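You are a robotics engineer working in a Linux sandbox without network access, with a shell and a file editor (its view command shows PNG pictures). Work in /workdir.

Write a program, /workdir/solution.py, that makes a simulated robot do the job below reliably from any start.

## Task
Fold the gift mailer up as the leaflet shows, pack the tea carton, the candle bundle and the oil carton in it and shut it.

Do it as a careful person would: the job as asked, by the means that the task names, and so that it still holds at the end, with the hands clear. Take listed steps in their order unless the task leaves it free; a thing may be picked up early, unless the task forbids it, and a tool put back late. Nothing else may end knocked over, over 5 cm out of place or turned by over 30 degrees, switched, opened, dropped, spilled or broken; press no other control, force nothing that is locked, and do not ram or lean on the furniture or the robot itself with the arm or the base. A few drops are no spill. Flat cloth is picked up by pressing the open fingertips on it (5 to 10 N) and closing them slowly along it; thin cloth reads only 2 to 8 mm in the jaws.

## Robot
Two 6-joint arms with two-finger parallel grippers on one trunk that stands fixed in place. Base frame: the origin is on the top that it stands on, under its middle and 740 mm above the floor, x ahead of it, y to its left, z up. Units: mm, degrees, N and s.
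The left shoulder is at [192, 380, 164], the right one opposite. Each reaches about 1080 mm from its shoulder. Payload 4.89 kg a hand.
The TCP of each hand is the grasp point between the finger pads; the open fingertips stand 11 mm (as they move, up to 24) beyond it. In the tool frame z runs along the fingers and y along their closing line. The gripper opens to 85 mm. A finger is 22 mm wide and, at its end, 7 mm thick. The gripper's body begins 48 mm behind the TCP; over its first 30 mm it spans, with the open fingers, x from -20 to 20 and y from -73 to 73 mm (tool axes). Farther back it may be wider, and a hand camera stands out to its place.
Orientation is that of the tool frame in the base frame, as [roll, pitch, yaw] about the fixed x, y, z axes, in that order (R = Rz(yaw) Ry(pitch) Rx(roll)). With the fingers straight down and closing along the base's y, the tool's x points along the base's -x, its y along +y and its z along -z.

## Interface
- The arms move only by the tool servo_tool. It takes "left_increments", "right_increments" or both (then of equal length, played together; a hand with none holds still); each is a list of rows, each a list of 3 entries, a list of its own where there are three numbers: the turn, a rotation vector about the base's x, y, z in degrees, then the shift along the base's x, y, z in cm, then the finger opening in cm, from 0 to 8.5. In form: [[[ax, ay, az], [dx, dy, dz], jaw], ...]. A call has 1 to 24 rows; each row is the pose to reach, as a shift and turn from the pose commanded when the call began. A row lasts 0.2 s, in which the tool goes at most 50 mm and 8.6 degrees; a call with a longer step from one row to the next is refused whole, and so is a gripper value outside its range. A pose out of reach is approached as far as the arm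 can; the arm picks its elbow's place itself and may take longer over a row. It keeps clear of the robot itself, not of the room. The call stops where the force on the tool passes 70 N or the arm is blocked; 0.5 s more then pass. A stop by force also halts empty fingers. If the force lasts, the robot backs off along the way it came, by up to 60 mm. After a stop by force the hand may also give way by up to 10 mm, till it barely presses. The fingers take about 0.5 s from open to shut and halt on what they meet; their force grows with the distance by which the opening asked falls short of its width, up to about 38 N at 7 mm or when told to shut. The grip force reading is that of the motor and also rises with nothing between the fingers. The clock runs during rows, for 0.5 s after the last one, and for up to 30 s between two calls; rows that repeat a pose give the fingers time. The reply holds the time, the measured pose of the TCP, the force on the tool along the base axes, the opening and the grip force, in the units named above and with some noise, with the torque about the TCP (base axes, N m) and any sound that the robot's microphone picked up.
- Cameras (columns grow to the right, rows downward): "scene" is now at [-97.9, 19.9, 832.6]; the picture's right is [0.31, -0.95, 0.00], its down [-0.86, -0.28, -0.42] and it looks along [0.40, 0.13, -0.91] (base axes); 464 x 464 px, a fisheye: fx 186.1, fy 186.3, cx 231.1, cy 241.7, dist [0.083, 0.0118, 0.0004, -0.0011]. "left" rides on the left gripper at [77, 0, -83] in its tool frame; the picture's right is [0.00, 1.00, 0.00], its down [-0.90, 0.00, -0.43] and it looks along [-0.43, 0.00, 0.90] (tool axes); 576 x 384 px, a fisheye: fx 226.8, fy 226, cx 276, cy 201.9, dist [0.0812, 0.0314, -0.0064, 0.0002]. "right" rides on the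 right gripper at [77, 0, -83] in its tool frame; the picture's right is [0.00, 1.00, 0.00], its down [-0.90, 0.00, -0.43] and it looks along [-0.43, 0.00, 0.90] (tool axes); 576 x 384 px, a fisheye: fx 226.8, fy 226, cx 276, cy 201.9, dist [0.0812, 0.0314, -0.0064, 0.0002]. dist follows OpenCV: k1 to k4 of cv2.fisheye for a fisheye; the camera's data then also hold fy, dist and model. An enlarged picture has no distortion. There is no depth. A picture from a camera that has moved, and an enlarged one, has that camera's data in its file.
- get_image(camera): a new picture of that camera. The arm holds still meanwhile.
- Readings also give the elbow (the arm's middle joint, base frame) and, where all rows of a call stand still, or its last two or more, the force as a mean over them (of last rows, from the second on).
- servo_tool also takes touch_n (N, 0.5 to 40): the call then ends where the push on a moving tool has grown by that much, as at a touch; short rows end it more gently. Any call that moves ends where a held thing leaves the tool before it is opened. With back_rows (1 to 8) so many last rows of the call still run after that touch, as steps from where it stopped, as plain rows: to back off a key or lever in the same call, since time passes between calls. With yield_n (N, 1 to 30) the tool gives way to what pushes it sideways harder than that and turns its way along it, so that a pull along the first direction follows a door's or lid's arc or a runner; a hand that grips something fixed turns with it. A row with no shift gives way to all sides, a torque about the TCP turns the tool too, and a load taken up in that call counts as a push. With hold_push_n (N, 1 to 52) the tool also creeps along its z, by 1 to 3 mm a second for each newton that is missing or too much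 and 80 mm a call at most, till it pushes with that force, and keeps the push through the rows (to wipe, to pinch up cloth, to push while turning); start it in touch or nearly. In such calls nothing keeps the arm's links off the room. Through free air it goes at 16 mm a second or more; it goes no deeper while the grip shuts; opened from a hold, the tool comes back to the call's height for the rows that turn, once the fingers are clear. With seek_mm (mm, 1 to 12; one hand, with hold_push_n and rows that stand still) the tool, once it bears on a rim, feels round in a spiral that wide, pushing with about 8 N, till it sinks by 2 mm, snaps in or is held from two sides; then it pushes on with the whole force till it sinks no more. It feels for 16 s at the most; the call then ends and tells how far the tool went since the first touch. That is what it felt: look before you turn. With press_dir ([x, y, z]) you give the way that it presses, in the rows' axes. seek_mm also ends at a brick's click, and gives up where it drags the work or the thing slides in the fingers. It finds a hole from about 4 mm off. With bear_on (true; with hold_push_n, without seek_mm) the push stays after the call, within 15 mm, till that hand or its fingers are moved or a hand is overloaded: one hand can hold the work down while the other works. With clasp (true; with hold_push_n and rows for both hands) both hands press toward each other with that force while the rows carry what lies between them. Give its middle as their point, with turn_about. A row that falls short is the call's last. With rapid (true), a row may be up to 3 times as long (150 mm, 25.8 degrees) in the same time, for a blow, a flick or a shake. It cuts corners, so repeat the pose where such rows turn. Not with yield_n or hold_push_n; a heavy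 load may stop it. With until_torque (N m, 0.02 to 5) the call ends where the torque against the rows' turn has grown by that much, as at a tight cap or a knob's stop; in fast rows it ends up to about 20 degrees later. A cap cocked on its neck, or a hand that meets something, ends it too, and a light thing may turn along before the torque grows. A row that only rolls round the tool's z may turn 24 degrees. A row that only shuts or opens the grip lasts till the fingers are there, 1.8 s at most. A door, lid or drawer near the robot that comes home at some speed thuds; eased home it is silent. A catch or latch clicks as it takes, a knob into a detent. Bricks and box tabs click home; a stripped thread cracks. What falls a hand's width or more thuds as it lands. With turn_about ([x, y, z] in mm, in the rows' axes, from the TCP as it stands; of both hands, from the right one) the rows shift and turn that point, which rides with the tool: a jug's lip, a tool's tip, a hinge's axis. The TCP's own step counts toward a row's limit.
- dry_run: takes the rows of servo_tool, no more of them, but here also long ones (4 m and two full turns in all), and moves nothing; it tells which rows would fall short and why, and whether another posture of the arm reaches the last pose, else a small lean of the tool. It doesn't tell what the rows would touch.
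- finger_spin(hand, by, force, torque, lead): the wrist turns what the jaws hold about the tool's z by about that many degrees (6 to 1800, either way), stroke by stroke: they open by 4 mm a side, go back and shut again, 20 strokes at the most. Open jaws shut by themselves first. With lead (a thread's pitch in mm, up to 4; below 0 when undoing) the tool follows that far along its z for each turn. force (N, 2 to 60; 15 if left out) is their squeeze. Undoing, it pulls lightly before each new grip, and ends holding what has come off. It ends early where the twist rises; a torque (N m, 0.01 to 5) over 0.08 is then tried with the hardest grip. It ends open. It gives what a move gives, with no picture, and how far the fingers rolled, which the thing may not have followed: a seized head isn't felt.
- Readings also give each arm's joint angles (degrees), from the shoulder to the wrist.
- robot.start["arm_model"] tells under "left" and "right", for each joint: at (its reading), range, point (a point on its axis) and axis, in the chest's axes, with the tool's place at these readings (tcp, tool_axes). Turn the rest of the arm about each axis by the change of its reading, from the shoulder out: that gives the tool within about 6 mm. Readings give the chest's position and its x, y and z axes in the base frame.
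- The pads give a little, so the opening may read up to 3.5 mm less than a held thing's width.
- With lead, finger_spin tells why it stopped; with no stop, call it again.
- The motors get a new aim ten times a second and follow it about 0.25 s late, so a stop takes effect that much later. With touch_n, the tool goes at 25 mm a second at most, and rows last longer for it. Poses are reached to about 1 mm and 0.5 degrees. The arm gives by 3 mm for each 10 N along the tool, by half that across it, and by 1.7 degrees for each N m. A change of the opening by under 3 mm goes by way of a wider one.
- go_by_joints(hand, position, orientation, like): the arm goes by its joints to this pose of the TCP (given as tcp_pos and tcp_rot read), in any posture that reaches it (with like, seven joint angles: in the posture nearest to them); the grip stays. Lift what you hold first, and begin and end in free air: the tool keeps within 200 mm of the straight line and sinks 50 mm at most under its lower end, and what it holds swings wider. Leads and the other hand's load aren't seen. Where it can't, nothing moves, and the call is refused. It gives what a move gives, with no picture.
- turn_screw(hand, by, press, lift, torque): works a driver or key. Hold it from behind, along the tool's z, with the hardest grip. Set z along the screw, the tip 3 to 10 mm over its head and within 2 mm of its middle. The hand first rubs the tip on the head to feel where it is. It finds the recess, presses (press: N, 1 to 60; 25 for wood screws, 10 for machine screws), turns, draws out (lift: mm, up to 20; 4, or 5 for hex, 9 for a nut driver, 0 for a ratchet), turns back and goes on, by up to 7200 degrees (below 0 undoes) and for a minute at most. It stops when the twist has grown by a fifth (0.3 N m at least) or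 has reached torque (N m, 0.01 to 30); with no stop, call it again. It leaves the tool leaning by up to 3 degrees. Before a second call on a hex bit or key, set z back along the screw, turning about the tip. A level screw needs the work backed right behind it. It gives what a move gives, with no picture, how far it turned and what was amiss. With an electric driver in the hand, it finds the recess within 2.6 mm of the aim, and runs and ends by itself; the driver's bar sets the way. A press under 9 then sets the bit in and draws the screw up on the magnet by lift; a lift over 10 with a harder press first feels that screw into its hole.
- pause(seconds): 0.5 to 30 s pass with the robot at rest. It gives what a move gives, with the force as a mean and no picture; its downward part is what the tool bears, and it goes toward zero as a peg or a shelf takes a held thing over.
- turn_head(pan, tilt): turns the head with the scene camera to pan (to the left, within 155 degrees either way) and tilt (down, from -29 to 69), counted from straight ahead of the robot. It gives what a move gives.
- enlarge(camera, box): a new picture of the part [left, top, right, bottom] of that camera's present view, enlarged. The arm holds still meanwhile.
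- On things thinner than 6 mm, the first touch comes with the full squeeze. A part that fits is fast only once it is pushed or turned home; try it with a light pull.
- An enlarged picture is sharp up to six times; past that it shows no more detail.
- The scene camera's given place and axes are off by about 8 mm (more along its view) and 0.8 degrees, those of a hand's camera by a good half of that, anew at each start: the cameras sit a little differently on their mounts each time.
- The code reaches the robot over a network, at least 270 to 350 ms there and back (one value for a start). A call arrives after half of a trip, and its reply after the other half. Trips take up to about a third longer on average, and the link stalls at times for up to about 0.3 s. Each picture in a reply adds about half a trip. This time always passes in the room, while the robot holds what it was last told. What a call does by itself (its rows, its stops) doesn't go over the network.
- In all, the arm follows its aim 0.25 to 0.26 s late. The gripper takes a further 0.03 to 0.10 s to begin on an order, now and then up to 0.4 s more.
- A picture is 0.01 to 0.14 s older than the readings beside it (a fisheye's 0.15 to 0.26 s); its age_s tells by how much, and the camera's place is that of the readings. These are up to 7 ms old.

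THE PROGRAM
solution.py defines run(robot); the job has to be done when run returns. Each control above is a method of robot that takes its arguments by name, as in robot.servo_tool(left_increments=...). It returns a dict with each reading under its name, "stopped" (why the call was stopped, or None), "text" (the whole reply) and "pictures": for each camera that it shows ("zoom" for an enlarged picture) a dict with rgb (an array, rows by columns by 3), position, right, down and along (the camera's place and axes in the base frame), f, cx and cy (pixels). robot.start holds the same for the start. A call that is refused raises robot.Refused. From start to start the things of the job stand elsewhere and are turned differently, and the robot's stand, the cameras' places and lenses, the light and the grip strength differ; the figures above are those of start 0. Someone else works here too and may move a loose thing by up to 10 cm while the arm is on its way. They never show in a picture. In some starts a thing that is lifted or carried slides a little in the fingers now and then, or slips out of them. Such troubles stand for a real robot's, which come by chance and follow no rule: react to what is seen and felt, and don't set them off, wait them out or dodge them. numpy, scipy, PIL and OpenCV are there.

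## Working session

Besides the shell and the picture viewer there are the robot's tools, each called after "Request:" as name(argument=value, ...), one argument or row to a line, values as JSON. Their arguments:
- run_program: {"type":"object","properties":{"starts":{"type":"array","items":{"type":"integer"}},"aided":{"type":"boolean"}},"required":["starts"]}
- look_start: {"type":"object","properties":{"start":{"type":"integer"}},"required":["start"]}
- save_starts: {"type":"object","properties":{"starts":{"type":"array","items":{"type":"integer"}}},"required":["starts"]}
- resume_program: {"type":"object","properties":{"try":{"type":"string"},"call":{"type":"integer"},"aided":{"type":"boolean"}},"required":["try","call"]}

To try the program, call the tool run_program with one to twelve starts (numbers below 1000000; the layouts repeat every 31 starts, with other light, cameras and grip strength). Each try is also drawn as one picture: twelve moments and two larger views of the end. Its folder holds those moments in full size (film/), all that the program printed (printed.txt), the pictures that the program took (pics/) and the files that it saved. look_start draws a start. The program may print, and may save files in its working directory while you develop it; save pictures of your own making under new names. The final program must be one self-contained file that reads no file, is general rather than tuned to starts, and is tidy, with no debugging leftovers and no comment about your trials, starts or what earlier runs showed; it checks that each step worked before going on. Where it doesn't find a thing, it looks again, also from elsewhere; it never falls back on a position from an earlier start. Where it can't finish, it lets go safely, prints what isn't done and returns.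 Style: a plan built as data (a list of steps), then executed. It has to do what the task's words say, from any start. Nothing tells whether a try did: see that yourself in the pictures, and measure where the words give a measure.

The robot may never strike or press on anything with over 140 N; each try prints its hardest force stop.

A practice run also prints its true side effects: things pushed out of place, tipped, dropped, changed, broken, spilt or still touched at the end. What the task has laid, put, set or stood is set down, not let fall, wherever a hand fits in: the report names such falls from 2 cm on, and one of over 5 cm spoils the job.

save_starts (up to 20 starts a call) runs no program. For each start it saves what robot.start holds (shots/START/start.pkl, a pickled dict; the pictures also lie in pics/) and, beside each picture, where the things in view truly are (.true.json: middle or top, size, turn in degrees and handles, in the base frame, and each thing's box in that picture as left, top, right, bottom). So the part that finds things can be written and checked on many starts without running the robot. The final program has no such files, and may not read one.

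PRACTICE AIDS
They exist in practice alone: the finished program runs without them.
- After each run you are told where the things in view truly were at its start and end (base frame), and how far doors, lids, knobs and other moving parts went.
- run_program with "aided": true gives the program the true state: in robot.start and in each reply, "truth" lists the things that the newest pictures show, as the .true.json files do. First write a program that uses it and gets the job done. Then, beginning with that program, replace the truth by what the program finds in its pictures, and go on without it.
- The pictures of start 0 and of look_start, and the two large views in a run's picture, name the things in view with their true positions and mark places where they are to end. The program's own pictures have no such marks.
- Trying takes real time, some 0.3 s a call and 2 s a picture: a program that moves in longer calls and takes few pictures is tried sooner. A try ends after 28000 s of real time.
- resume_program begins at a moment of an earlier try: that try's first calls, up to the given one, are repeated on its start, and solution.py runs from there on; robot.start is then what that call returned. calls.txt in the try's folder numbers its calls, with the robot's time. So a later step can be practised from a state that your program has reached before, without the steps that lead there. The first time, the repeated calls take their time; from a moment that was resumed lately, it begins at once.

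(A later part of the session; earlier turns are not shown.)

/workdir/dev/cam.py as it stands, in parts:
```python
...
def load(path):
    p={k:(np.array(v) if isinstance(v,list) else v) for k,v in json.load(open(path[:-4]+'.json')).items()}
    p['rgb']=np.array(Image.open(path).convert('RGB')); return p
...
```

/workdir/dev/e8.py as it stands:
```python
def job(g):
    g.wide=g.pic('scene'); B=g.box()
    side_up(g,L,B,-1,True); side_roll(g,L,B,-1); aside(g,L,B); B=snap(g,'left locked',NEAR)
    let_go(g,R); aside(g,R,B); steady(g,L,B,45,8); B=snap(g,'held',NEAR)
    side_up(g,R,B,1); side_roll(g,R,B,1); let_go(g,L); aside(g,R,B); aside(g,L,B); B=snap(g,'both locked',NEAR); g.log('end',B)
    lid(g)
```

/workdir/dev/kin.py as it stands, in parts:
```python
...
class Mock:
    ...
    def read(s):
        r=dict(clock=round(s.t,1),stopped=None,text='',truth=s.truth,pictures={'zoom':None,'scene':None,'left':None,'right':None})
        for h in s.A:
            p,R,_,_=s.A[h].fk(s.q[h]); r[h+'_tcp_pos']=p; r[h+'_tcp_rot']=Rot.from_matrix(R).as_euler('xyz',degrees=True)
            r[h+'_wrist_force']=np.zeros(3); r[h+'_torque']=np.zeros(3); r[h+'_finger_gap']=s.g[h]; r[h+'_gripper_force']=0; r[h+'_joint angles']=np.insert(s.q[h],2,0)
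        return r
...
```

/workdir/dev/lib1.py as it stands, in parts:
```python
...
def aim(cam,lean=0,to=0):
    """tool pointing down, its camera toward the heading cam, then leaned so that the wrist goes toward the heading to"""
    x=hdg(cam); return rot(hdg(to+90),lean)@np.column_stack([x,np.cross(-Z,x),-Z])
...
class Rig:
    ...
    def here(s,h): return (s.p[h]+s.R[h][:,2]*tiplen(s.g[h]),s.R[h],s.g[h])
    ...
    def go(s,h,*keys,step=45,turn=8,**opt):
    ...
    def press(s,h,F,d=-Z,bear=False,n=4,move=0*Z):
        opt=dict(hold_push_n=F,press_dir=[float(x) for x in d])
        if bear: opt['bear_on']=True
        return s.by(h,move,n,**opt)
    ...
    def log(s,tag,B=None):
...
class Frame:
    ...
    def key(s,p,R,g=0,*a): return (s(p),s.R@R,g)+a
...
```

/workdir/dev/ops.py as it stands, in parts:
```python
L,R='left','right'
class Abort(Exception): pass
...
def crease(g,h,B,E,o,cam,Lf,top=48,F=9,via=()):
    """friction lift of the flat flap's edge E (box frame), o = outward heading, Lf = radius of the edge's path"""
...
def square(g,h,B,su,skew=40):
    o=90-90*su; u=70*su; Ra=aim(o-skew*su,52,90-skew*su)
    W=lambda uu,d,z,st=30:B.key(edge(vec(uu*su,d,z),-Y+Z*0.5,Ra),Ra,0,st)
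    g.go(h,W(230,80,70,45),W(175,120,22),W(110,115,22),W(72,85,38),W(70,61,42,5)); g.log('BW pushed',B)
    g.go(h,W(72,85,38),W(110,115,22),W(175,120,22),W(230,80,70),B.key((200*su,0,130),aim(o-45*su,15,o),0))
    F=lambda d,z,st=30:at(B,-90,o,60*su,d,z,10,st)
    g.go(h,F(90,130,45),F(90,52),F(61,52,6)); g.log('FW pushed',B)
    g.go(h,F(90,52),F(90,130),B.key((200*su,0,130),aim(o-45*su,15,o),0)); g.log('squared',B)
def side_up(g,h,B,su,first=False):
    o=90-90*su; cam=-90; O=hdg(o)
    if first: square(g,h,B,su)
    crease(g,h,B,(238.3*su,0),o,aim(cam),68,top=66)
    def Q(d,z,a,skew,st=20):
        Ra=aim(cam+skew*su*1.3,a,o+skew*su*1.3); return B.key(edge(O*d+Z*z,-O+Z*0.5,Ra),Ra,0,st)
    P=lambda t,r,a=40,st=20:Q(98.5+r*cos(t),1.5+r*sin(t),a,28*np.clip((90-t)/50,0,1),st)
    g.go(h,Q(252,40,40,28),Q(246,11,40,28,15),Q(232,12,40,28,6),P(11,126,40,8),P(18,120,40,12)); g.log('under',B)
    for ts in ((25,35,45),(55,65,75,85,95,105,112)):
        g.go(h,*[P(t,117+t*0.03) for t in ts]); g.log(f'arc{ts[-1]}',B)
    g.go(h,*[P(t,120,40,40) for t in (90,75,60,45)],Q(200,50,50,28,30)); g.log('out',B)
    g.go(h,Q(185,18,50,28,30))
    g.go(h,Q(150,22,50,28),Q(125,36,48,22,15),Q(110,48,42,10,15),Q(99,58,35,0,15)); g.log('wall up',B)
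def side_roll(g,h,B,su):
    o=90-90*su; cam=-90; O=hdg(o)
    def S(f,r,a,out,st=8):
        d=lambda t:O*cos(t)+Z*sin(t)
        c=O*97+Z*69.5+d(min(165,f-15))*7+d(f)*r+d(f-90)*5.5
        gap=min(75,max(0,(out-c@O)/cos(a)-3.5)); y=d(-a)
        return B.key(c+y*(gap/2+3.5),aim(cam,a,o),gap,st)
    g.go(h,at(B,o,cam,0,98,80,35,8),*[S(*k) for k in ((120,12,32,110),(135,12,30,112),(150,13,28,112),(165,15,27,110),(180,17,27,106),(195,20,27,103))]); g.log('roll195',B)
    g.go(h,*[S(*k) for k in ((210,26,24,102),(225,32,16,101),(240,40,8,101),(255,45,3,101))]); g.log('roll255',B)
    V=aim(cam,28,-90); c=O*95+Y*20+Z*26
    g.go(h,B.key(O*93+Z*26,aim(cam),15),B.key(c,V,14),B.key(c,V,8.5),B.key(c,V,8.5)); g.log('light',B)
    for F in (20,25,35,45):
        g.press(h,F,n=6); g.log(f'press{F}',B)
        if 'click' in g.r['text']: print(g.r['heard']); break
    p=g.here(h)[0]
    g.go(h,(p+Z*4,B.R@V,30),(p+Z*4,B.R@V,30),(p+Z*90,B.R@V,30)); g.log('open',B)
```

```bash
cd /workdir; cut -c1-220 runs/062_start5/printed.txt | head -56 | grep -v "table\|edge\|let go\|under\|arc45"
```

```text
[2] BW pushed t=442.9 L:-63.0,72.6,37.2 F(0.1,0.5,0.3) g0 R:32.2,3.0,5.6 F(1.4,-4.3,38.1) g0 | 317,-2,2 y-90 t0 BW=92 FW=80 LBE=70 LFE=88 L=-24 RBE=73 RFE=92
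[4] FW pushed t=450.6 L:-61.2,-70.4,49.8 F(-3.0,-9.3,2.1) g0 R:32.1,3.4,5.6 F(1.9,-4.3,39.0) g0 | 318,-2,2 y-90 t0 BW=91 FW=92 LBE=70 LFE=88 L=-28 RBE=73 RFE=92 RLWG=-1
[5] squared t=453.6 L:-203.2,1.0,127.1 F(1.2,1.1,-0.1) g0 R:32.3,3.5,5.8 F(1.1,-3.4,37.9) g0 | 318,-2,2 y-90 t0 BW=91 FW=86 LBE=70 LFE=88 L=-28 RBE=73 RFE=92 RLWG=-1
[10] lifted t=467.9 L:-203.1,-0.3,63.1 F(-3.2,-1.1,1.5) g0 R:32.4,3.5,5.8 F(2.5,-3.7,37.8) g0 | 318,-2,2 y-90 t0 BW=91 FW=86 LBE=70 LFE=88 LIW=55 LWT=13 RBE=73 RFE=92
[14] arc112 t=479.2 L:-57.8,-0.1,107.0 F(-0.1,-0.1,1.0) g0 R:32.3,3.6,5.8 F(3.0,-3.0,38.4) g0 | 318,-2,2 y-90 t0 BW=80 FW=86 LBE=89 LFE=89 LIW=49 LOW=87 LWT=10 RBE=73 RFE=92
[15] out t=482.0 L:-210.6,-5.1,45.1 F(-0.1,0.0,0.6) g0 R:32.3,3.6,5.8 F(1.2,-3.4,38.5) g0 | 318,-2,2 y-90 t0 BW=80 FW=86 LBE=87 LFE=88 LIW=25 LOW=40 LWT=1 RBE=73 RFE=92
[17] wall up t=486.2 L:-105.8,-0.7,52.9 F(-1.3,0.6,-0.1) g0 R:32.3,3.7,5.8 F(1.6,-2.9,37.7) g0 | 318,-2,2 y-90 t0 BW=80 FW=86 LBE=90 LFE=90 LIW=24 LOW=90 LWT=1 RBE=73 RFE=92
[18] roll195 t=489.4 L:-87.0,-0.6,63.0 F(-1.6,-0.4,3.4) g35 R:32.3,3.7,5.8 F(2.1,-2.6,38.7) g0 | 318,-2,2 y-90 t0 BW=80 FW=86 LBE=93 LFE=95 LIW=51 LOW=91 LWT=49 RBE=73 RFE=92
[19] roll255 t=491.8 L:-88.6,-0.8,28.1 F(2.6,-0.2,2.1) g24 R:32.3,3.7,5.8 F(1.5,-3.4,37.7) g0 | 318,-2,2 y-90 t0 BW=81 FW=86 LBE=90 LFE=90 LIW=97 LOW=90 LWT=64 RBE=73 RFE=92
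[20] light t=494.4 L:-95.4,16.9,24.4 F(-2.6,-2.6,3.5) g9 R:32.3,3.9,5.8 F(1.7,-2.8,38.1) g0 | 318,-2,2 y-90 t0 BW=82 FW=86 LBE=90 LFE=90 LIW=119 LOW=90 LWT=60 RBE=73 RFE=92
[21] press20 t=496.5 L:-95.1,17.5,15.1 F(-5.2,-1.7,17.2) g9 R:32.3,3.9,5.8 F(2.1,-2.2,37.5) g0 | 318,-2,2 y-90 t0 BW=82 FW=86 LBE=90 LFE=90 LIW=118 LOW=90 LWT=61 RBE=73 RFE=92
[22] press25 t=498.6 L:-95.4,17.1,13.7 F(-6.8,-4.7,24.9) g9 R:32.3,3.9,5.8 F(1.6,-2.1,37.4) g0 | 318,-2,2 y-90 t0 BW=83 FW=86 LBE=90 LFE=90 LIW=111 LOW=90 LWT=69 RBE=73 RFE=92
[23] press35 t=500.6 L:-95.1,17.0,12.2 F(-2.4,-3.4,33.5) g9 R:32.3,3.9,5.8 F(1.6,-1.9,37.8) g0 | 318,-2,2 y-90 t0 BW=84 FW=86 LBE=90 LFE=90 LIW=100 LOW=90 LWT=80 RBE=73 RFE=92 <<click>>
click, click
[24] open t=502.4 L:-97.2,16.0,87.2 F(-0.6,0.3,0.4) g30 R:32.3,4.0,5.8 F(0.7,-2.5,40.7) g0 | 318,-2,2 y-90 t0 BW=84 FW=86 LBE=90 LFE=90 LIW=95 LOW=90 LWT=84 RBE=73 RFE=92
[30] hold t=516.8 L:-46.4,-0.3,3.8 F(-3.5,-6.0,36.1) g0 R:231.6,-1.1,189.9 F(-0.6,0.0,-0.8) g0 | 318,-2,2 y-90 t0 BW=84 FW=86 LBE=90 LFE=90 LIW=95 LOW=90 LWT=84 L=-29 RBE=73 RFE=91
[36] lifted t=531.4 L:-46.4,1.3,3.7 F(-4.5,-6.7,39.2) g0 R:203.1,0.8,62.9 F(3.1,0.9,3.5) g0 | 318,-2,2 y-90 t0 BW=84 FW=86 LBE=90 LFE=90 LIW=95 LOW=90 LWT=84 RBE=73 RIW=56 RWT=12
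[40] arc112 t=542.9 L:-46.2,1.6,3.7 F(-4.4,-5.1,38.4) g0 R:58.6,-2.3,110.3 F(0.3,-0.0,1.2) g0 | 319,-2,2 y-90 t0 BW=84 FW=86 LBE=90 LFE=90 LIW=95 LOW=90 LWT=84 RFE=91 RIW=48 ROW=85 RWT=10
[41] out t=545.8 L:-46.1,1.7,3.7 F(-4.7,-5.3,38.5) g0 R:210.0,-7.2,43.9 F(0.1,-0.4,1.0) g0 | 319,-2,2 y-90 t0 BW=84 FW=86 LBE=90 LFE=90 LIW=95 LOW=90 LWT=84 RBE=89 RIW=26 ROW=40 RWT=1
[43] wall up t=549.9 L:-46.1,1.8,3.8 F(-3.1,-4.3,38.1) g0 R:105.5,-1.3,53.4 F(0.8,-0.6,-0.8) g0 | 319,-2,2 y-90 t0 BW=84 LBE=90 LFE=90 LIW=95 LOW=90 LWT=84 RBE=90 RFE=91 RIW=25 ROW=90 RWT=1
[44] roll195 t=553.0 L:-46.1,1.9,3.6 F(-3.4,-3.9,38.0) g0 R:88.0,-0.4,63.0 F(1.8,0.1,4.5) g34 | 319,-2,2 y-90 t0 BW=84 LBE=90 LFE=90 LIW=95 LOW=90 LWT=84 RBE=94 RFE=96 RIW=52 ROW=91 RWT=48
[45] roll255 t=555.2 L:-46.0,1.9,3.6 F(-2.9,-3.5,37.9) g0 R:87.7,-0.7,28.6 F(0.5,0.2,1.7) g25 | 319,-2,2 y-90 t0 BW=84 LBE=90 LFE=90 LIW=95 LOW=90 LWT=84 RBE=90 RFE=90 RIW=69 ROW=89 RWT=90
[46] light t=558.2 L:-44.7,4.0,3.7 F(-0.2,0.4,38.3) g0 R:94.5,15.6,29.2 F(1.5,-9.7,12.5) g13 | 323,-3,2 y-88 t0 FW=86 LBE=90 LFE=90 LIW=95 LOW=90 LWT=84 RBE=90 RFE=90 RIW=106 ROW=90 RWT=70
[47] press20 t=560.2 L:-44.7,4.0,3.7 F(0.2,-0.2,37.5) g0 R:94.5,17.3,26.4 F(2.4,-5.7,18.0) g13 | 324,-3,2 y-88 t0 FW=86 LBE=90 LFE=90 LIW=95 LOW=90 LWT=84 RBE=90 RFE=90 RIW=106 ROW=90 RWT=69
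[48] press25 t=562.2 L:-44.7,4.1,3.7 F(-0.6,0.5,39.2) g0 R:94.4,18.9,20.4 F(3.5,-2.7,18.0) g13 | 324,-3,2 y-88 t0 FW=86 LBE=90 LFE=90 LIW=95 LOW=90 LWT=84 RBE=90 RFE=90 RIW=108 ROW=90 RWT=69
[49] press35 t=564.3 L:-44.7,4.1,3.7 F(-0.7,0.8,38.1) g0 R:95.1,17.5,13.5 F(9.4,-6.7,38.1) g12 | 324,-3,2 y-88 t0 FW=86 LBE=90 LFE=90 LIW=95 LOW=90 LWT=84 RBE=90 RFE=90 RIW=110 ROW=90 RWT=69
[50] press45 t=566.4 L:-44.8,4.1,3.7 F(-1.3,1.1,37.5) g0 R:95.2,17.0,12.7 F(8.9,-0.9,38.9) g12 | 324,-3,2 y-88 t0 FW=86 LBE=90 LFE=90 LIW=95 LOW=90 LWT=84 RBE=90 RFE=90 RIW=109 ROW=90 RWT=69
[51] open t=568.0 L:-44.9,4.1,3.7 F(-1.1,1.4,38.0) g0 R:95.1,17.9,89.4 F(-0.3,-0.5,0.7) g30 | 324,-3,2 y-88 t0 BW=84 FW=86 LBE=90 LFE=90 LIW=95 LOW=90 LWT=84 RBE=88 RFE=89 RIW=65 RWT=47
[55] end t=576.4 L:-230.1,5.4,190.0 F(-0.2,0.3,0.9) g0 R:229.6,-9.8,186.7 F(-0.4,0.5,-0.5) g0 | 322,-2,2 y-88 t0 LBE=90 LIW=95 LOW=90 LWT=84 RBE=88 RFE=89 RIW=65 RLWG=-1 ROW=51 RWT=47
[57] tuck pinched t=583.1 L:-0.1,143.4,195.4 F(-0.1,0.2,0.5) g3 R:229.6,-9.7,186.8 F(-0.2,-0.6,-0.2) g0 | 309,-2,10 y-88 t1 BW=84 LBE=90 L=-33 RBE=88 RFE=89 RIW=65 RLWG=-1 ROW=51 RWT=47 TF=7
[59] wing80 t=589.8 L:-0.5,143.1,195.1 F(-2.5,-1.1,0.3) g3 R:104.1,52.1,145.9 F(2.3,2.0,-0.4) g0 | 300,1,18 y-89 t2 BW=84 FW=86 L=-34 RBE=88 RFE=89 RIW=65 RLWG=74 ROW=50 RWT=47 TF=10
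[60] wing t=592.4 L:-0.3,143.5,195.2 F(-0.7,1.1,0.1) g3 R:48.0,67.8,144.0 F(0.4,-0.8,0.1) g0 | 315,-1,5 y-88 t3 BW=84 LWT=84 L=-34 RBE=88 RFE=89 RIW=65 RLWG=152 ROW=50 RWT=47 TF=5
[61] dwell t=598.2 L:-0.3,143.5,195.2 F(-0.8,0.8,0.6) g3 R:48.1,67.9,144.1 F(1.1,-0.9,-0.2) g0 | 315,-1,5 y-88 t3 BW=84 LWT=84 L=-34 RBE=88 RFE=89 RIW=65 RLWG=152 ROW=50 RWT=47 TF=5
[62] off t=601.3 L:-0.1,143.3,195.1 F(0.5,-0.0,-0.1) g3 R:217.1,29.5,170.7 F(0.0,0.4,-0.4) g0 | 315,-2,5 y-88 t3 BW=84 LBE=90 L=-33 RBE=88 RFE=89 RIW=65 RLWG=89 ROW=50 RWT=47 TF=5
[64] released t=604.8 L:-221.6,119.4,281.7 F(0.7,-0.1,-0.4) g0 R:216.8,29.8,170.7 F(-0.5,0.2,0.3) g0 | 315,-2,2 y-88 t0 BW=84 FW=86 L=-32 RBE=88 RFE=89 RIW=65 RLWG=89 ROW=50 RWT=47 TF=13
[66] tuck pinched t=611.6 L:-221.3,119.5,281.4 F(-0.3,-0.6,-0.2) g0 R:0.2,141.5,193.7 F(-0.9,-0.1,-0.9) g3 | 306,-2,7 y-88 t0 BW=84 LBE=90 LIW=95 LWT=84 L=-33 RBE=88 RIW=65 RLWG=89 RWT=47 TF=6
[68] wing80 t=619.5 L:-103.1,54.4,142.1 F(-1.8,1.1,-0.5) g0 R:1.0,140.9,194.2 F(1.7,-2.1,0.8) g3 | 291,-8,21 y-86 t4 BW=84 FW=86 LBE=90 LFE=90 LIW=95 LLWG=72 LOW=90 LWT=84 L=-35 RLWG=89 TF=12
[69] wing t=622.1 L:-45.1,68.9,139.4 F(-1.0,-0.9,0.2) g0 R:0.6,142.1,194.3 F(0.8,0.9,0.6) g3 | 310,-5,4 y-88 t2 BW=84 LBE=90 LFE=90 LIW=95 LLWG=160 LOW=90 LWT=84 L=-34 RBE=88 RLWG=89 TF=6
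[70] dwell t=628.0 L:-45.3,69.0,139.3 F(-1.6,-0.2,0.0) g0 R:0.6,142.1,194.3 F(0.2,1.4,0.3) g3 | 310,-5,4 y-88 t2 BW=84 LBE=90 LFE=90 LIW=95 LLWG=160 LOW=90 LWT=84 L=-34 RBE=88 RLWG=89 TF=6
[71] off t=631.0 L:-218.3,31.4,166.5 F(-0.6,0.4,0.0) g0 R:0.3,141.9,194.2 F(-0.5,-0.3,-0.2) g3 | 309,-4,4 y-88 t2 BW=84 LBE=90 LFE=90 LIW=95 LLWG=94 LOW=90 LWT=84 L=-33 RBE=88 RLWG=89 TF=5
[74] hold wall t=637.0 L:-102.8,-9.2,68.0 F(-1.3,1.1,14.7) g0 R:0.1,140.7,192.6 F(-1.7,-2.1,-0.9) g3 | 309,-5,3 y-88 t1 BW=84 FW=86 LBE=90 LFE=90 LIW=95 LLWG=94 LOW=90 LWT=84 L=-30 RLWG=89 TF=4
[75] tuck t=641.2 L:-103.4,-8.9,66.6 F(-0.3,1.7,14.1) g0 R:0.8,138.7,143.8 F(-1.6,-6.7,0.7) g3 | 316,-7,2 y-86 t0 BW=84 FW=86 LBE=90 LFE=90 LIW=95 LLWG=94 LOW=90 LWT=84 L=-53 RLWG=89 TF=123
[76] dwell t=647.0 L:-103.6,-9.1,65.6 F(-0.1,2.8,15.4) g0 R:1.4,139.3,144.2 F(-2.6,-3.8,-0.2) g3 | 317,-8,2 y-86 t0 BW=84 FW=86 LBE=90 LFE=90 LIW=95 LLWG=94 LOW=90 LWT=84 L=-52 RLWG=89 TF=123
[77] lid up t=649.1 L:-104.0,-9.1,65.5 F(-1.6,2.1,14.1) g0 R:1.7,72.1,201.5 F(2.7,1.2,1.2) g4 | 317,-8,3 y-86 t1 BW=87 FW=86 LBE=90 LFE=90 LIW=95 LLWG=94 LOW=90 LWT=84 L=-15 RLWG=89 TF=73
[78] released t=651.3 L:-103.6,-9.2,65.5 F(0.2,1.9,14.5) g0 R:16.3,27.5,234.7 F(-0.2,0.0,0.0) g70 | 317,-8,2 y-86 t0 BW=87 FW=85 LBE=90 LFE=90 LIW=95 LLWG=94 LOW=90 LWT=84 L=-28 RLWG=89 TF=72
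[80] behind lid t=656.1 L:-103.7,-9.3,65.5 F(-0.6,0.8,15.8) g0 R:-1.8,129.1,139.4 F(0.4,-0.3,-0.1) g0 | 317,-8,2 y-86 t0 BW=87 FW=85 LBE=90 LFE=90 LIW=95 LLWG=94 LOW=90 LWT=84 L=-28 RLWG=89 TF=72
```

```bash
cd /workdir; python3 - <<'E'
import re
s=open('dev/ops.py').read()
s=s.replace("    if first: square(g,h,B,su)\n    crease(g,h,B,(238.3*su,0)","    crease(g,h,B,(238.3*su,0)")
s=s.replace("    g.go(h,Q(185,18,50,28,30))","    if first: square(g,h,B,su); g.go(h,Q(230,60,50,28,40))\n    g.go(h,Q(185,18,50,28,30))")
s=s.replace("W(230,80,70,45)","W(240,110,70,45)").replace("W(230,80,70),B.key((200*su,0,130)","W(240,110,70),B.key((230*su,0,140)").replace("F(90,130),B.key((200*su,0,130)","F(90,130),B.key((230*su,0,140)")
a=s.index('    V=aim(cam,28,-90); c=O*95')
s=s[:a]+'''    V=aim(cam,28,-90); c=O*95+Y*20+Z*26
    g.go(h,B.key(O*90+Z*26,aim(cam),25),B.key(c-O*5,V,25)); g.log('leaned',B)
    for i in range(2):
        g.go(h,B.key(c,V,14,2),B.key(c,V,0),B.key(c,V,0),B.key(c,V,0)); g.log('squeezed',B)
        if 'click' in g.r['text']: print(g.r['heard'])
        g.go(h,B.key(c,V,8),B.key(c,V,8)); g.log('light',B)
        for F in (20,28,36,45):
            g.press(h,F,n=6); g.log(f'press{F}',B)
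            if 'click' in g.r['text']: print(g.r['heard']); break
        else: continue
        break
    p=g.here(h)[0]
    g.go(h,(p+Z*4,B.R@V,30),(p+Z*4,B.R@V,30),(p+Z*90,B.R@V,30)); g.log('open',B)
'''
open('dev/ops.py','w').write(s)
E
sed -i 's/^    lid(g)$//' dev/e8.py; ./mk.sh dev/lib1.py dev/ops.py dev/startops.py dev/lidops.py dev/e4.py dev/e8.py; python3 - <<'E'
import json
for n in (5,0,6):
  for t in json.load(open(f'/workdir/shots/{n}/pics/000_scene.true.json'))['things']:
    if 'gift mailer ' not in t['name'] or 'inside' in t['name']: print(n,t)
E
```

```text
5 {'name': 'gift mailer', 'centre': [247.0, 394.0, 2.0], 'size': [196.0, 123.0, 3.0], 'yaw': 96.0, 'tilt': 0, 'foot_top_z': [0.0, 3.0], 'box': [229, 212, 264, 241]}
5 {'name': 'tea carton', 'centre': [161.0, 732.0, 18.0], 'size': [104.0, 52.0, 19.0], 'yaw': 86.0, 'tilt': 0, 'foot_top_z': [8.0, 27.0], 'box': [183, 182, 201, 199]}
5 {'name': 'gift mailer inside', 'top': [243.0, 394.0, 3.0], 'size': [152.0, 96.0], 'yaw': 96.0}
5 {'name': 'candle bundle', 'centre': [320.0, 716.0, 18.0], 'size': [110.0, 40.0, 21.0], 'yaw': 81.0, 'tilt': 0, 'foot_top_z': [8.0, 29.0], 'box': [208, 171, 221, 186]}
5 {'name': 'oil carton', 'centre': [240.0, 724.0, 20.0], 'size': [78.0, 27.0, 24.0], 'yaw': 86.0, 'tilt': 0, 'foot_top_z': [8.0, 32.0], 'box': [197, 178, 210, 191]}
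5 {'name': 'order board', 'centre': [245.0, 723.0, 4.0], 'size': [160.0, 260.0, 8.0], 'yaw': 84.0, 'tilt': 0, 'foot_top_z': [0.0, 8.0], 'box': [179, 169, 221, 206]}
0 {'name': 'gift mailer', 'centre': [206.0, 221.0, 2.0], 'size': [196.0, 123.0, 3.0], 'yaw': 106.0, 'tilt': 0, 'foot_top_z': [0.0, 3.0], 'box': [192, 236, 233, 260]}
0 {'name': 'tea carton', 'centre': [333.0, 618.0, 18.0], 'size': [104.0, 52.0, 19.0], 'yaw': -91.0, 'tilt': 0, 'foot_top_z': [8.0, 27.0], 'box': [145, 200, 156, 212]}
0 {'name': 'gift mailer inside', 'top': [202.0, 220.0, 3.0], 'size': [152.0, 96.0], 'yaw': 106.0}
0 {'name': 'candle bundle', 'centre': [173.0, 625.0, 18.0], 'size': [110.0, 40.0, 21.0], 'yaw': -96.0, 'tilt': 0, 'foot_top_z': [8.0, 29.0], 'box': [131, 223, 148, 234]}
0 {'name': 'oil carton', 'centre': [253.0, 622.0, 20.0], 'size': [78.0, 27.0, 24.0], 'yaw': -91.0, 'tilt': 0, 'foot_top_z': [8.0, 32.0], 'box': [141, 213, 156, 223]}
0 {'name': 'order board', 'centre': [248.0, 622.0, 4.0], 'size': [160.0, 260.0, 8.0], 'yaw': -93.0, 'tilt': 0, 'foot_top_z': [0.0, 8.0], 'box': [126, 199, 157, 240]}
6 {'name': 'gift mailer', 'centre': [107.0, -189.0, 2.0], 'size': [196.0, 123.0, 3.0], 'yaw': -85.0, 'tilt': 0, 'foot_top_z': [0.0, 3.0], 'box': [217, 237, 267, 273]}
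6 {'name': 'tea carton', 'centre': [326.0, -626.0, 18.0], 'size': [104.0, 52.0, 19.0], 'yaw': -166.0, 'tilt': 0, 'foot_top_z': [8.0, 27.0], 'box': [281, 174, 300, 188]}
6 {'name': 'gift mailer inside', 'top': [111.0, -189.0, 3.0], 'size': [152.0, 96.0], 'yaw': -85.0}
6 {'name': 'candle bundle', 'centre': [292.0, -470.0, 18.0], 'size': [110.0, 40.0, 21.0], 'yaw': -171.0, 'tilt': 0, 'foot_top_z': [8.0, 29.0]}
6 {'name': 'oil carton', 'centre': [309.0, -548.0, 20.0], 'size': [78.0, 27.0, 24.0], 'yaw': -166.0, 'tilt': 0, 'foot_top_z': [8.0, 32.0]}
6 {'name': 'mailer leaflet', 'centre': [562.0, -203.0, 133.0], 'size': [420.0, 193.0, 265.0], 'yaw': -87.0, 'tilt': 0, 'foot_top_z': [0.0, 265.0], 'box': [148, 126, 246, 212]}
6 {'name': 'order board', 'centre': [308.0, -543.0, 4.0], 'size': [160.0, 260.0, 8.0], 'yaw': -168.0, 'tilt': 0, 'foot_top_z': [0.0, 8.0], 'box': [272, 172, 304, 189]}
```

Request:
resume_program(
  try="061_start5",
  call=152,
  aided=true,
)

```text
start 5: the program ran to its end; ended at 577 s after 55 calls; force stops 0; side effects: none; picture: runs/063_start5/film.png
truly, at the start (base frame, mm): gift mailer middle [247.0, 394.0, 2.0], turned 96.0 degrees; tea carton middle [161.0, 732.0, 18.0], turned 86.0 degrees; gift mailer inside top [243.0, 394.0, 3.0], turned 96.0 degrees; candle bundle middle [320.0, 716.0, 18.0], turned 81.0 degrees; oil carton middle [240.0, 724.0, 20.0], turned 86.0 degrees; order board middle [245.0, 723.0, 4.0], turned 84.0 degrees; gift mailer left inner wall middle [269.0, 189.0, 2.0], turned to 0.0 degrees (shut 90.0, open 0.0); gift mailer left front ear middle [354.0, 282.0, 2.0], turned to -0.0 degrees (shut 90.0, open 0.0); gift mailer left wall top middle [265.0, 225.0, 2.0], turned to 0.0 degrees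 (shut 90.0, open 0.0); gift mailer left outer wall middle [261.0, 263.0, 2.0], turned to 0.0 degrees (shut 90.0, open 0.0); gift mailer right inner wall middle [226.0, 600.0, 2.0], turned to 0.0 degrees (shut 90.0, open 0.0)
truly, at the end (base frame, mm): gift mailer middle [319.0, -2.0, 2.0], turned -91.0 degrees; tea carton middle [161.0, 732.0, 18.0], turned 86.0 degrees; gift mailer inside top [323.0, -2.0, 3.0], turned -91.0 degrees; candle bundle middle [320.0, 716.0, 18.0], turned 81.0 degrees; oil carton middle [240.0, 724.0, 20.0], turned 86.0 degrees; gift mailer right lid wing middle [419.0, -115.0, 119.0], turned to -1.2 degrees (shut 90.0, open 0.0); gift mailer left lid wing middle [420.0, 109.0, 120.0], turned to 0.9 degrees (shut 90.0, open 0.0); gift mailer left wall top middle [320.0, 93.0, 70.0], turned to 80.2 degrees (shut 90.0, open 0.0); gift mailer right wall top middle [318.0, -97.0, 70.0], turned to 83.4 degrees (shut 90.0, open 0.0); gift mailer left outer wall middle [320.0, 96.0, 36.0], turned to 89.6 degrees (shut 90.0, open 0.0); gift mailer right outer wall middle [318.0, -101.0, 36.0], turned to 89.6 degrees (shut 90.0, open 0.0); gift mailer left inner wall middle [320.0, 89.0, 37.0], turned to 99.1 degrees (shut 90.0, open 0.0); gift mailer right inner wall middle [318.0, -94.0, 37.0], turned to 95.9 degrees (shut 90.0, open 0.0); gift mailer left front ear middle [284.0, 93.0, 36.0], turned to 89.5 degrees (shut 90.0, open 0.0); gift mailer right back ear middle [355.0, -98.0, 36.0], turned to 89.5 degrees (shut 90.0, open 0.0); gift mailer left back ear middle [357.0, 93.0, 36.0], turned to 89.5 degrees (shut 90.0, open 0.0)
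truly, parts that move: gift mailer left inner wall turns from 90 (shut) to 0 (open) degrees: 0 at the start, 0 to 108.9 on the way, 99.1 at the end; gift mailer left front ear turns from 90 (shut) to 0 (open) degrees: -0 at the start, -0 to 90 on the way, 89.5 at the end; gift mailer left wall top turns from 90 (shut) to 0 (open) degrees: 0 at the start, -0.9 to 98.6 on the way, 80.2 at the end; gift mailer left outer wall turns from 90 (shut) to 0 (open) degrees: 0 at the start, 0 to 90.4 on the way, 89.6 at the end; gift mailer right inner wall turns from 90 (shut) to 0 (open) degrees: 0 at the start, 0 to 109.6 on the way, 95.9 at the end; gift mailer right front ear turns from 90 (shut) to 0 (open) degrees: 91.5 at the start, 89.5 to 92.6 on the way, 89.5 at the end; gift mailer right back ear turns from 90 (shut) to 0 (open) degrees: 73 at the start, 73 to 92.1 on the way, 89.5 at the end; gift mailer back wall turns from 90 (shut) to 0 (open) degrees: 76.5 at the start, 76.3 to 92.2 on the way, 85.3 at the end
90 LWT=80 L=-29 RIW=24 RWT=-1
[39] under t=539.5 L:-45.2,1.5,3.8 F(-3.4,-6.4,37.9) g0 R:225.3,-3.1,34.9 F(0.4,-0.3,-0.2) g0 | 319,-2,2 y-90 t0 BW=90 FW=86 LBE=90 LFE=90 LIW=99 LOW=90 LWT=80 RBE=73 RIW=34 ROW=6 RWT=4
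[40] arc45 t=541.4 L:-45.2,1.5,3.8 F(-4.6,-5.3,38.7) g0 R:192.7,-5.7,82.5 F(1.5,-0.2,-0.6) g0 | 319,-2,2 y-90 t0 BW=87 FW=86 LBE=90 LFE=90 LIW=99 LOW=90 LWT=80 RBE=74 RIW=47 ROW=20 RWT=10
[41] arc112 t=544.8 L:-45.2,1.6,3.8 F(-4.4,-5.8,38.3) g0 R:57.8,1.4,107.8 F(-0.3,-0.5,1.6) g0 | 319,-2,2 y-90 t0 BW=85 FW=86 LBE=90 LFE=90 LIW=99 LOW=90 LWT=80 RBE=89 RIW=51 ROW=85 RWT=11
[42] out t=547.7 L:-45.1,1.7,3.8 F(-2.9,-5.8,38.3) g0 R:210.5,-6.6,44.9 F(-1.3,0.3,-0.1) g0 | 319,-2,2 y-90 t0 BW=85 FW=86 LBE=90 LFE=90 LIW=99 LOW=90 LWT=80 RBE=89 RIW=27 ROW=39 RWT=1
[44] wall up t=551.9 L:-45.1,1.8,3.8 F(-3.8,-5.1,38.4) g0 R:104.6,1.9,53.0 F(5.2,1.1,-0.2) g0 | 319,-2,2 y-90 t0 BW=85 LBE=90 LFE=90 LIW=99 LOW=90 LWT=80 RBE=92 RFE=92 RIW=26 ROW=90 RWT=1
[45] roll195 t=555.1 L:-45.2,1.8,3.6 F(-4.1,-4.7,40.9) g0 R:86.1,2.8,62.0 F(1.8,1.0,2.6) g34 | 319,-2,2 y-90 t0 BW=85 LBE=90 LFE=90 LIW=99 LOW=90 LWT=80 RBE=92 RFE=93 RIW=53 ROW=90 RWT=49
[46] roll255 t=557.6 L:-45.2,1.8,3.6 F(-5.1,-4.8,40.0) g0 R:88.1,2.3,28.3 F(-0.7,0.0,1.8) g27 | 319,-2,2 y-90 t0 BW=85 LBE=90 LFE=90 LIW=99 LOW=90 LWT=80 RBE=90 RFE=91 RIW=63 ROW=90 RWT=95
[47] leaned t=559.4 L:-45.1,2.0,3.6 F(-4.6,-4.2,39.6) g0 R:88.2,21.3,25.8 F(-2.4,-1.2,1.0) g25 | 319,-2,2 y-90 t0 BW=85 LBE=90 LFE=90 LIW=99 LOW=90 LWT=80 RBE=89 RFE=90 RIW=68 ROW=89 RWT=95
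[48] squeezed t=562.0 L:-44.8,2.1,3.6 F(-2.7,-5.6,39.6) g0 R:95.3,21.5,26.5 F(3.5,0.1,9.1) g9 | 319,-2,2 y-90 t0 BW=85 LBE=90 LFE=90 LIW=99 LOW=90 LWT=80 RBE=90 RFE=90 RIW=110 ROW=90 RWT=70
[49] light t=564.1 L:-44.8,2.1,3.6 F(-4.1,-5.0,40.4) g0 R:95.6,23.0,26.0 F(2.1,0.6,0.6) g9 | 319,-2,2 y-91 t0 BW=85 LBE=90 LFE=90 LIW=99 LOW=90 LWT=80 RBE=90 RFE=90 RIW=104 ROW=90 RWT=76
[50] press20 t=566.2 L:-44.8,2.1,3.6 F(-2.0,-3.0,39.9) g0 R:95.7,22.9,13.3 F(4.6,2.0,8.3) g9 | 319,-2,2 y-91 t0 BW=85 LBE=90 LFE=90 LIW=99 LOW=90 LWT=80 RBE=90 RFE=90 RIW=97 ROW=90 RWT=83 <<click>>
click, click
[51] open t=568.0 L:-44.8,2.1,3.6 F(-2.9,-3.1,40.3) g0 R:94.2,23.3,98.5 F(-0.4,0.3,0.6) g30 | 319,-2,2 y-91 t0 BW=85 FW=86 LBE=90 LFE=90 LIW=99 LOW=90 LWT=80 RBE=90 RIW=96 ROW=90 RWT=83
[55] end t=576.3 L:-227.8,-5.5,191.5 F(-0.4,-0.1,-0.7) g0 R:229.4,3.7,190.6 F(0.7,-0.7,-0.2) g0 | 319,-2,2 y-91 t0 LBE=90 LFE=90 LIW=99 LLWG=1 LOW=90 LWT=80 RBE=90 RIW=96 RLWG=-1 ROW=90 RWT=83
```

```bash
cd /workdir; cut -c1-220 runs/063_start5/printed.txt | head -30 | grep -v "table\|edge\|let go\|under\|arc45"; tail -3 runs/063_start5/calls.txt; cat dev/kin.py
```

```text
[6] lifted t=452.3 L:-203.5,0.9,62.9 F(-2.8,0.3,3.7) g0 R:32.3,3.2,5.6 F(2.6,-4.5,39.1) g0 | 317,-2,2 y-90 t0 BW=76 FW=80 LBE=69 LFE=88 LIW=55 LWT=13 RBE=73 RFE=92
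[10] arc112 t=463.7 L:-61.6,-2.4,108.4 F(0.1,-0.0,1.8) g0 R:32.2,3.3,5.6 F(1.7,-3.7,38.4) g0 | 318,-2,2 y-90 t0 BW=76 FW=80 LBE=88 LFE=88 LIW=49 LLWG=-1 LOW=85 LWT=11 RBE=73 RFE=92
[11] out t=466.5 L:-215.1,-5.5,42.3 F(0.2,0.2,-0.3) g0 R:32.2,3.4,5.6 F(2.4,-4.2,39.0) g0 | 318,-2,2 y-90 t0 BW=76 FW=80 LBE=87 LFE=88 LIW=25 LOW=39 LWT=1 RBE=73 RFE=92
[12] BW pushed t=470.5 L:-65.0,71.0,38.0 F(-0.4,1.2,0.6) g0 R:32.2,3.4,5.6 F(2.2,-4.3,38.5) g0 | 318,-2,2 y-90 t0 BW=92 FW=80 LBE=88 LFE=88 LLWG=1 LOW=38 LWT=1 L=-23 RBE=73 RFE=92
[14] FW pushed t=478.2 L:-61.4,-69.1,53.1 F(-2.4,-8.2,1.9) g0 R:32.3,3.9,5.8 F(2.7,-1.4,38.1) g0 | 319,-2,2 y-90 t0 BW=90 FW=92 LBE=87 LFE=88 LIW=25 LOW=38 LWT=1 RBE=73 RFE=92
[15] squared t=481.2 L:-230.7,0.3,141.4 F(0.1,-0.0,-0.1) g0 R:32.6,4.1,5.6 F(3.7,-2.4,40.9) g0 | 319,-2,2 y-90 t0 BW=90 FW=86 LBE=87 LFE=88 LIW=25 LWT=1 L=-28 RBE=73 RFE=92
[18] wall up t=487.6 L:-105.0,-0.4,53.6 F(-4.1,0.0,-2.2) g0 R:32.4,4.0,5.6 F(2.2,-3.7,40.7) g0 | 319,-2,2 y-90 t0 BW=90 FW=86 LBE=90 LFE=90 LIW=24 LLWG=1 LOW=90 LWT=1 RBE=73 RFE=92
[19] roll195 t=490.8 L:-87.2,-0.1,65.5 F(-2.6,-0.5,4.4) g35 R:32.4,4.2,5.6 F(4.0,-2.5,41.6) g0 | 319,-2,2 y-90 t0 BW=90 FW=86 LBE=90 LFE=90 LIW=52 LLWG=1 LOW=90 LWT=44 RBE=73 RFE=92
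[20] roll255 t=493.6 L:-89.2,0.2,29.8 F(2.6,0.7,1.2) g24 R:32.3,4.2,5.6 F(3.1,-3.7,40.4) g0 | 319,-2,2 y-90 t0 BW=90 FW=86 LBE=90 LFE=90 LIW=61 LLWG=1 LOW=90 LWT=99 RBE=73 RFE=92
[21] leaned t=495.9 L:-89.0,18.4,26.2 F(3.5,-0.9,-1.1) g26 R:32.3,4.2,5.6 F(3.5,-2.6,40.5) g0 | 319,-2,2 y-90 t0 BW=90 FW=86 LBE=90 LFE=90 LIW=64 LLWG=1 LOW=89 LWT=98 RBE=73 RFE=92
[22] squeezed t=498.3 L:-96.0,18.8,28.5 F(-3.9,-4.0,0.9) g10 R:32.0,4.3,5.6 F(2.4,-3.4,41.7) g0 | 319,-1,2 y-90 t0 BW=90 FW=86 LBE=90 LFE=90 LIW=109 LLWG=1 LOW=90 LWT=71 RBE=73 RFE=92
[23] light t=500.5 L:-95.9,20.0,25.8 F(-1.4,3.4,0.4) g10 R:32.0,4.3,5.6 F(1.2,-2.7,40.9) g0 | 319,-1,2 y-90 t0 BW=90 FW=86 LBE=90 LFE=90 LIW=101 LLWG=1 LOW=90 LWT=80 RBE=73 RFE=92
[24] press20 t=502.5 L:-95.8,20.3,23.4 F(-4.4,-1.2,17.3) g10 R:32.0,4.3,5.6 F(2.1,-2.7,40.9) g0 | 319,-1,2 y-90 t0 BW=90 FW=86 LBE=90 LFE=90 LIW=100 LLWG=1 LOW=90 LWT=80 RBE=73 RFE=92 <<click>>
click, click
[25] open t=504.1 L:-95.3,18.7,107.5 F(0.1,0.1,-0.6) g30 R:32.0,4.3,5.6 F(2.0,-2.4,41.2) g0 | 319,-1,2 y-90 t0 BW=90 FW=86 LBE=90 LFE=90 LIW=99 LLWG=1 LOW=90 LWT=80 RBE=73 RFE=92
[31] hold t=518.8 L:-44.3,-0.3,3.6 F(-5.4,-9.2,38.5) g0 R:231.6,4.0,193.1 F(0.0,0.4,0.2) g0 | 318,-2,2 y-90 t0 BW=90 FW=86 LBE=90 LFE=90 LIW=99 LLWG=1 LOW=90 LWT=80 L=-29 RBE=73 RFE=91
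[37] lifted t=533.4 L:-45.4,1.3,3.8 F(-4.6,-7.2,39.7) g0 R:203.7,-2.5,62.6 F(2.9,-0.4,3.3) g0 | 318,-2,2 y-90 t0 BW=90 FW=86 LBE=90 LFE=90 LIW=99 LOW=90 LWT=80 RBE=73 RIW=55 RWT=12
[41] arc112 t=544.8 L:-45.2,1.6,3.8 F(-4.4,-5.8,38.3) g0 R:57.8,1.4,107.8 F(-0.3,-0.5,1.6) g0 | 319,-2,2 y-90 t0 BW=85 FW=86 LBE=90 LFE=90 LIW=99 LOW=90 LWT=80 RBE=89 RIW=51 ROW=85 RWT=11
[42] out t=547.7 L:-45.1,1.7,3.8 F(-2.9,-5.8,38.3) g0 R:210.5,-6.6,44.9 F(-1.3,0.3,-0.1) g0 | 319,-2,2 y-90 t0 BW=85 FW=86 LBE=90 LFE=90 LIW=99 LOW=90 LWT=80 RBE=89 RIW=27 ROW=39 RWT=1
[44] wall up t=551.9 L:-45.1,1.8,3.8 F(-3.8,-5.1,38.4) g0 R:104.6,1.9,53.0 F(5.2,1.1,-0.2) g0 | 319,-2,2 y-90 t0 BW=85 LBE=90 LFE=90 LIW=99 LOW=90 LWT=80 RBE=92 RFE=92 RIW=26 ROW=90 RWT=1
205 573.2 s servo_tool
206 576.3 s servo_tool
207 576.7 s enlarge
import numpy as np, pickle
from scipy.spatial.transform import Rotation as Rot
_st=pickle.load(open('/workdir/shots/0/start.pkl','rb'))
def _r(a,t):
    K=np.array([[0,-a[2],a[1]],[a[2],0,-a[0]],[-a[1],a[0],0]]); return np.eye(3)+np.sin(t)*K+(1-np.cos(t))*K@K
class Arm:
    def __init__(s,h):
        m=_st['arm_model'][h]; I=[0,1,3,4,5,6]
        s.at=np.array(m['at'])[I]; s.rng=np.array(m['range'])[I]; s.pt=np.array(m['point'])[I]+[0,0,164]
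        s.ax=np.array(m['axis'])[I]; s.ax/=np.linalg.norm(s.ax,axis=1)[:,None]
        s.tcp=np.array(m['tcp'])+[0,0,164]; s.R0=np.array(m['tool_axes']).T
    def fk(s,q):
        R=np.eye(3); t=np.zeros(3); P=[];A=[]
        for i in range(6):
            P.append(R@s.pt[i]+t); A.append(R@s.ax[i])
            Ri=_r(s.ax[i],np.radians(q[i]-s.at[i])); t=t+R@(s.pt[i]-Ri@s.pt[i]); R=R@Ri
        return R@s.tcp+t,R@s.R0,np.array(P),np.array(A)
    def ik(s,p,R,q):
        q=np.array(q,float)
        for it in range(60):
            p1,R1,P,A=s.fk(q); e=np.r_[p-p1,300*Rot.from_matrix(R@R1.T).as_rotvec()]
            if np.linalg.norm(e)<0.05: break
            J=np.vstack([np.cross(A,p1-P).T,300*A.T])
            d=np.degrees(J.T@np.linalg.solve(J@J.T+25*np.eye(6),e)); q+=d*min(1,15/np.abs(d).max())
        return q,np.linalg.norm(e)
    def caps(s,q):
        p,R,P,A=s.fk(q); z=R[:,2]
        w1=P[3]
        return {'sh':(P[0],P[1],62),'up':(P[1],P[2],55),'el':(P[2],P[2]+(P[3]-P[2])@A[2]*A[2],55),'fo':(P[2]+(P[3]-P[2])@A[2]*A[2],P[3],45),'w1':(P[3],P[4],45),'w2':(P[4],P[5],45),'w3':(P[5],p-z*110,42),'palm':(p-z*65-R[:,1]*50,p-z*65+R[:,1]*50,22),'cam':(p-z*83+R[:,0]*77,p-z*100+R[:,0]*40,22),'fin':(p-z*50,p+z*12,12)}
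def segd(a,b,c,d):
    t=np.linspace(0,1,15)[:,None]; P=a+(b-a)*t; e=d-c
    f=np.clip((P-c)@e/max(e@e,1e-9),0,1)[:,None]; return np.linalg.norm(P-c-f*e,axis=1).min()
MAST=[(np.array([0,0,0.]),np.array([0,0,120.]),48),(np.array([0,0,120.]),np.array([-110,0,830.]),25)]
class Mock:
    """kinematics only"""
    class Refused(Exception): pass
    flip=False; quiet=float(__import__('os').environ.get('Q',0))
    def __init__(s,q,truth,gap=(85,0),verbose=True):
        s.A={h:Arm(h) for h in('left','right')}; s.q={h:np.array(v,float) for h,v in q.items()}; s.g=dict(zip(('left','right'),gap)); s.t=0; s.truth=truth; s.n=0
        s.start=s.read()
    def read(s):
        r=dict(clock=round(s.t,1),stopped=None,text='',truth=s.truth,pictures={'zoom':None,'scene':None,'left':None,'right':None})
        for h in s.A:
            p,R,_,_=s.A[h].fk(s.q[h]); r[h+'_tcp_pos']=p; r[h+'_tcp_rot']=Rot.from_matrix(R).as_euler('xyz',degrees=True)
            r[h+'_wrist_force']=np.zeros(3); r[h+'_torque']=np.zeros(3); r[h+'_finger_gap']=s.g[h]; r[h+'_gripper_force']=0; r[h+'_joint angles']=np.insert(s.q[h],2,0)
        return r
    def servo_tool(s,**k):
        rows={h:k[h+'_increments'] for h in s.A if h+'_increments' in k}; s.n+=1
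        base={h:s.A[h].fk(s.q[h])[:2] for h in rows}; bad={}
        def note(k,v):
            if k not in bad or v<bad[k]: bad[k]=v
        for i in range(len(next(iter(rows.values())))):
            if 'touch_n' in k and i>len(next(iter(rows.values())))*0.55: break
            for h,rw in rows.items():
                a,d,g=rw[i]; q,e=s.A[h].ik(base[h][0]+10*np.array(d),Rot.from_rotvec(a,degrees=True).as_matrix()@base[h][1],s.q[h])
                if e>1: note(h+' unreachable',-e)
                if np.abs(q-s.q[h]).max()>25: note(h+' fast joint',-np.abs(q-s.q[h]).max())
                m=np.minimum(q-s.A[h].rng[:,0],s.A[h].rng[:,1]-q)
                if q[2]>154: note(h+' elbow',159-q[2])
                if m.min()<4: note(f'{h} joint{m.argmin()}',m.min())
                if min(abs(q[4]),180-abs(q[4]))<12: note(h+' wrist singular',abs(q[4]))
                s.q[h]=q; s.g[h]=g*10
            C={h:s.A[h].caps(s.q[h]) for h in s.A}
            for a,ca in C['left'].items():
                for b,cb in C['right'].items():
                    d=segd(ca[0],ca[1],cb[0],cb[1])-ca[2]-cb[2]
                    if d<(15 if a in('palm','cam','fin','w3') and b in('palm','cam','fin','w3') else 40): note(f'L.{a}-R.{b}',d)
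            for h in rows:
                for a,ca in C[h].items():
                    for mm in MAST:
                        d=segd(ca[0],ca[1],mm[0],mm[1])-ca[2]-mm[2]
                        if d<25: note(f'{h}.{a}-mast',d)
                    d=min(ca[0][2],ca[1][2])-ca[2]
                    if d<5 and a!='fin': note(f'{h}.{a}-table',d)
                    if s.flip:
                        P=ca[0]+(ca[1]-ca[0])*np.linspace(0,1,6)[:,None]
                        for y0,y1,x0 in ((-295,125,400),(-430,-15,425)):
                            t=np.clip(((P[:,0]-x0)*0.58+P[:,2]*0.81),0,326); Q=np.c_[x0+t*0.58,np.clip(P[:,1],y0,y1),t*0.81]
                            d=np.linalg.norm(P-Q,axis=1).min()-ca[2]
                            if d<20: note(f'{h}.{a}-leaflet',d)
                        if P[:,0].max()+ca[2]>700: note(f'{h}.{a}-frontwall',720-P[:,0].max()-ca[2])
                    elif min(ca[0][0],ca[1][0])-ca[2]<-260: note(f'{h}.{a}-wall',min(ca[0][0],ca[1][0])-ca[2])
                    if a in('w2','w3','palm','cam','fin'):
                        for b in('sh','up'):
                            cb=C[h][b]; d=segd(ca[0],ca[1],cb[0],cb[1])-ca[2]-cb[2]
                            if d<20: note(f'{h}.{a}-own {b}',d)
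            s.t+=0.2
        s.t+=0.9
        if Mock.quiet: bad={k:v for k,v in bad.items() if v<(2 if 'elbow' in k or 'joint' in k else Mock.quiet)}
        if bad and Mock.quiet: print(f'   !! {s.n}:',', '.join(f'{k} {v:.0f}' for k,v in sorted(bad.items(),key=lambda x:x[1])[:3]))
        elif bad: print(f'   !! call {s.n}:',', '.join(f'{k} {v:.0f}' for k,v in bad.items()),{h:np.round(s.q[h]).tolist() for h in rows})
        return dict(s.read(),stopped='touch' if 'touch_n' in k else None)
    def get_image(s,**k): return s.read()
    def enlarge(s,**k): return s.read()
    def turn_head(s,**k): return s.read()
    def pause(s,**k): s.t+=k['seconds']; return s.read()
```

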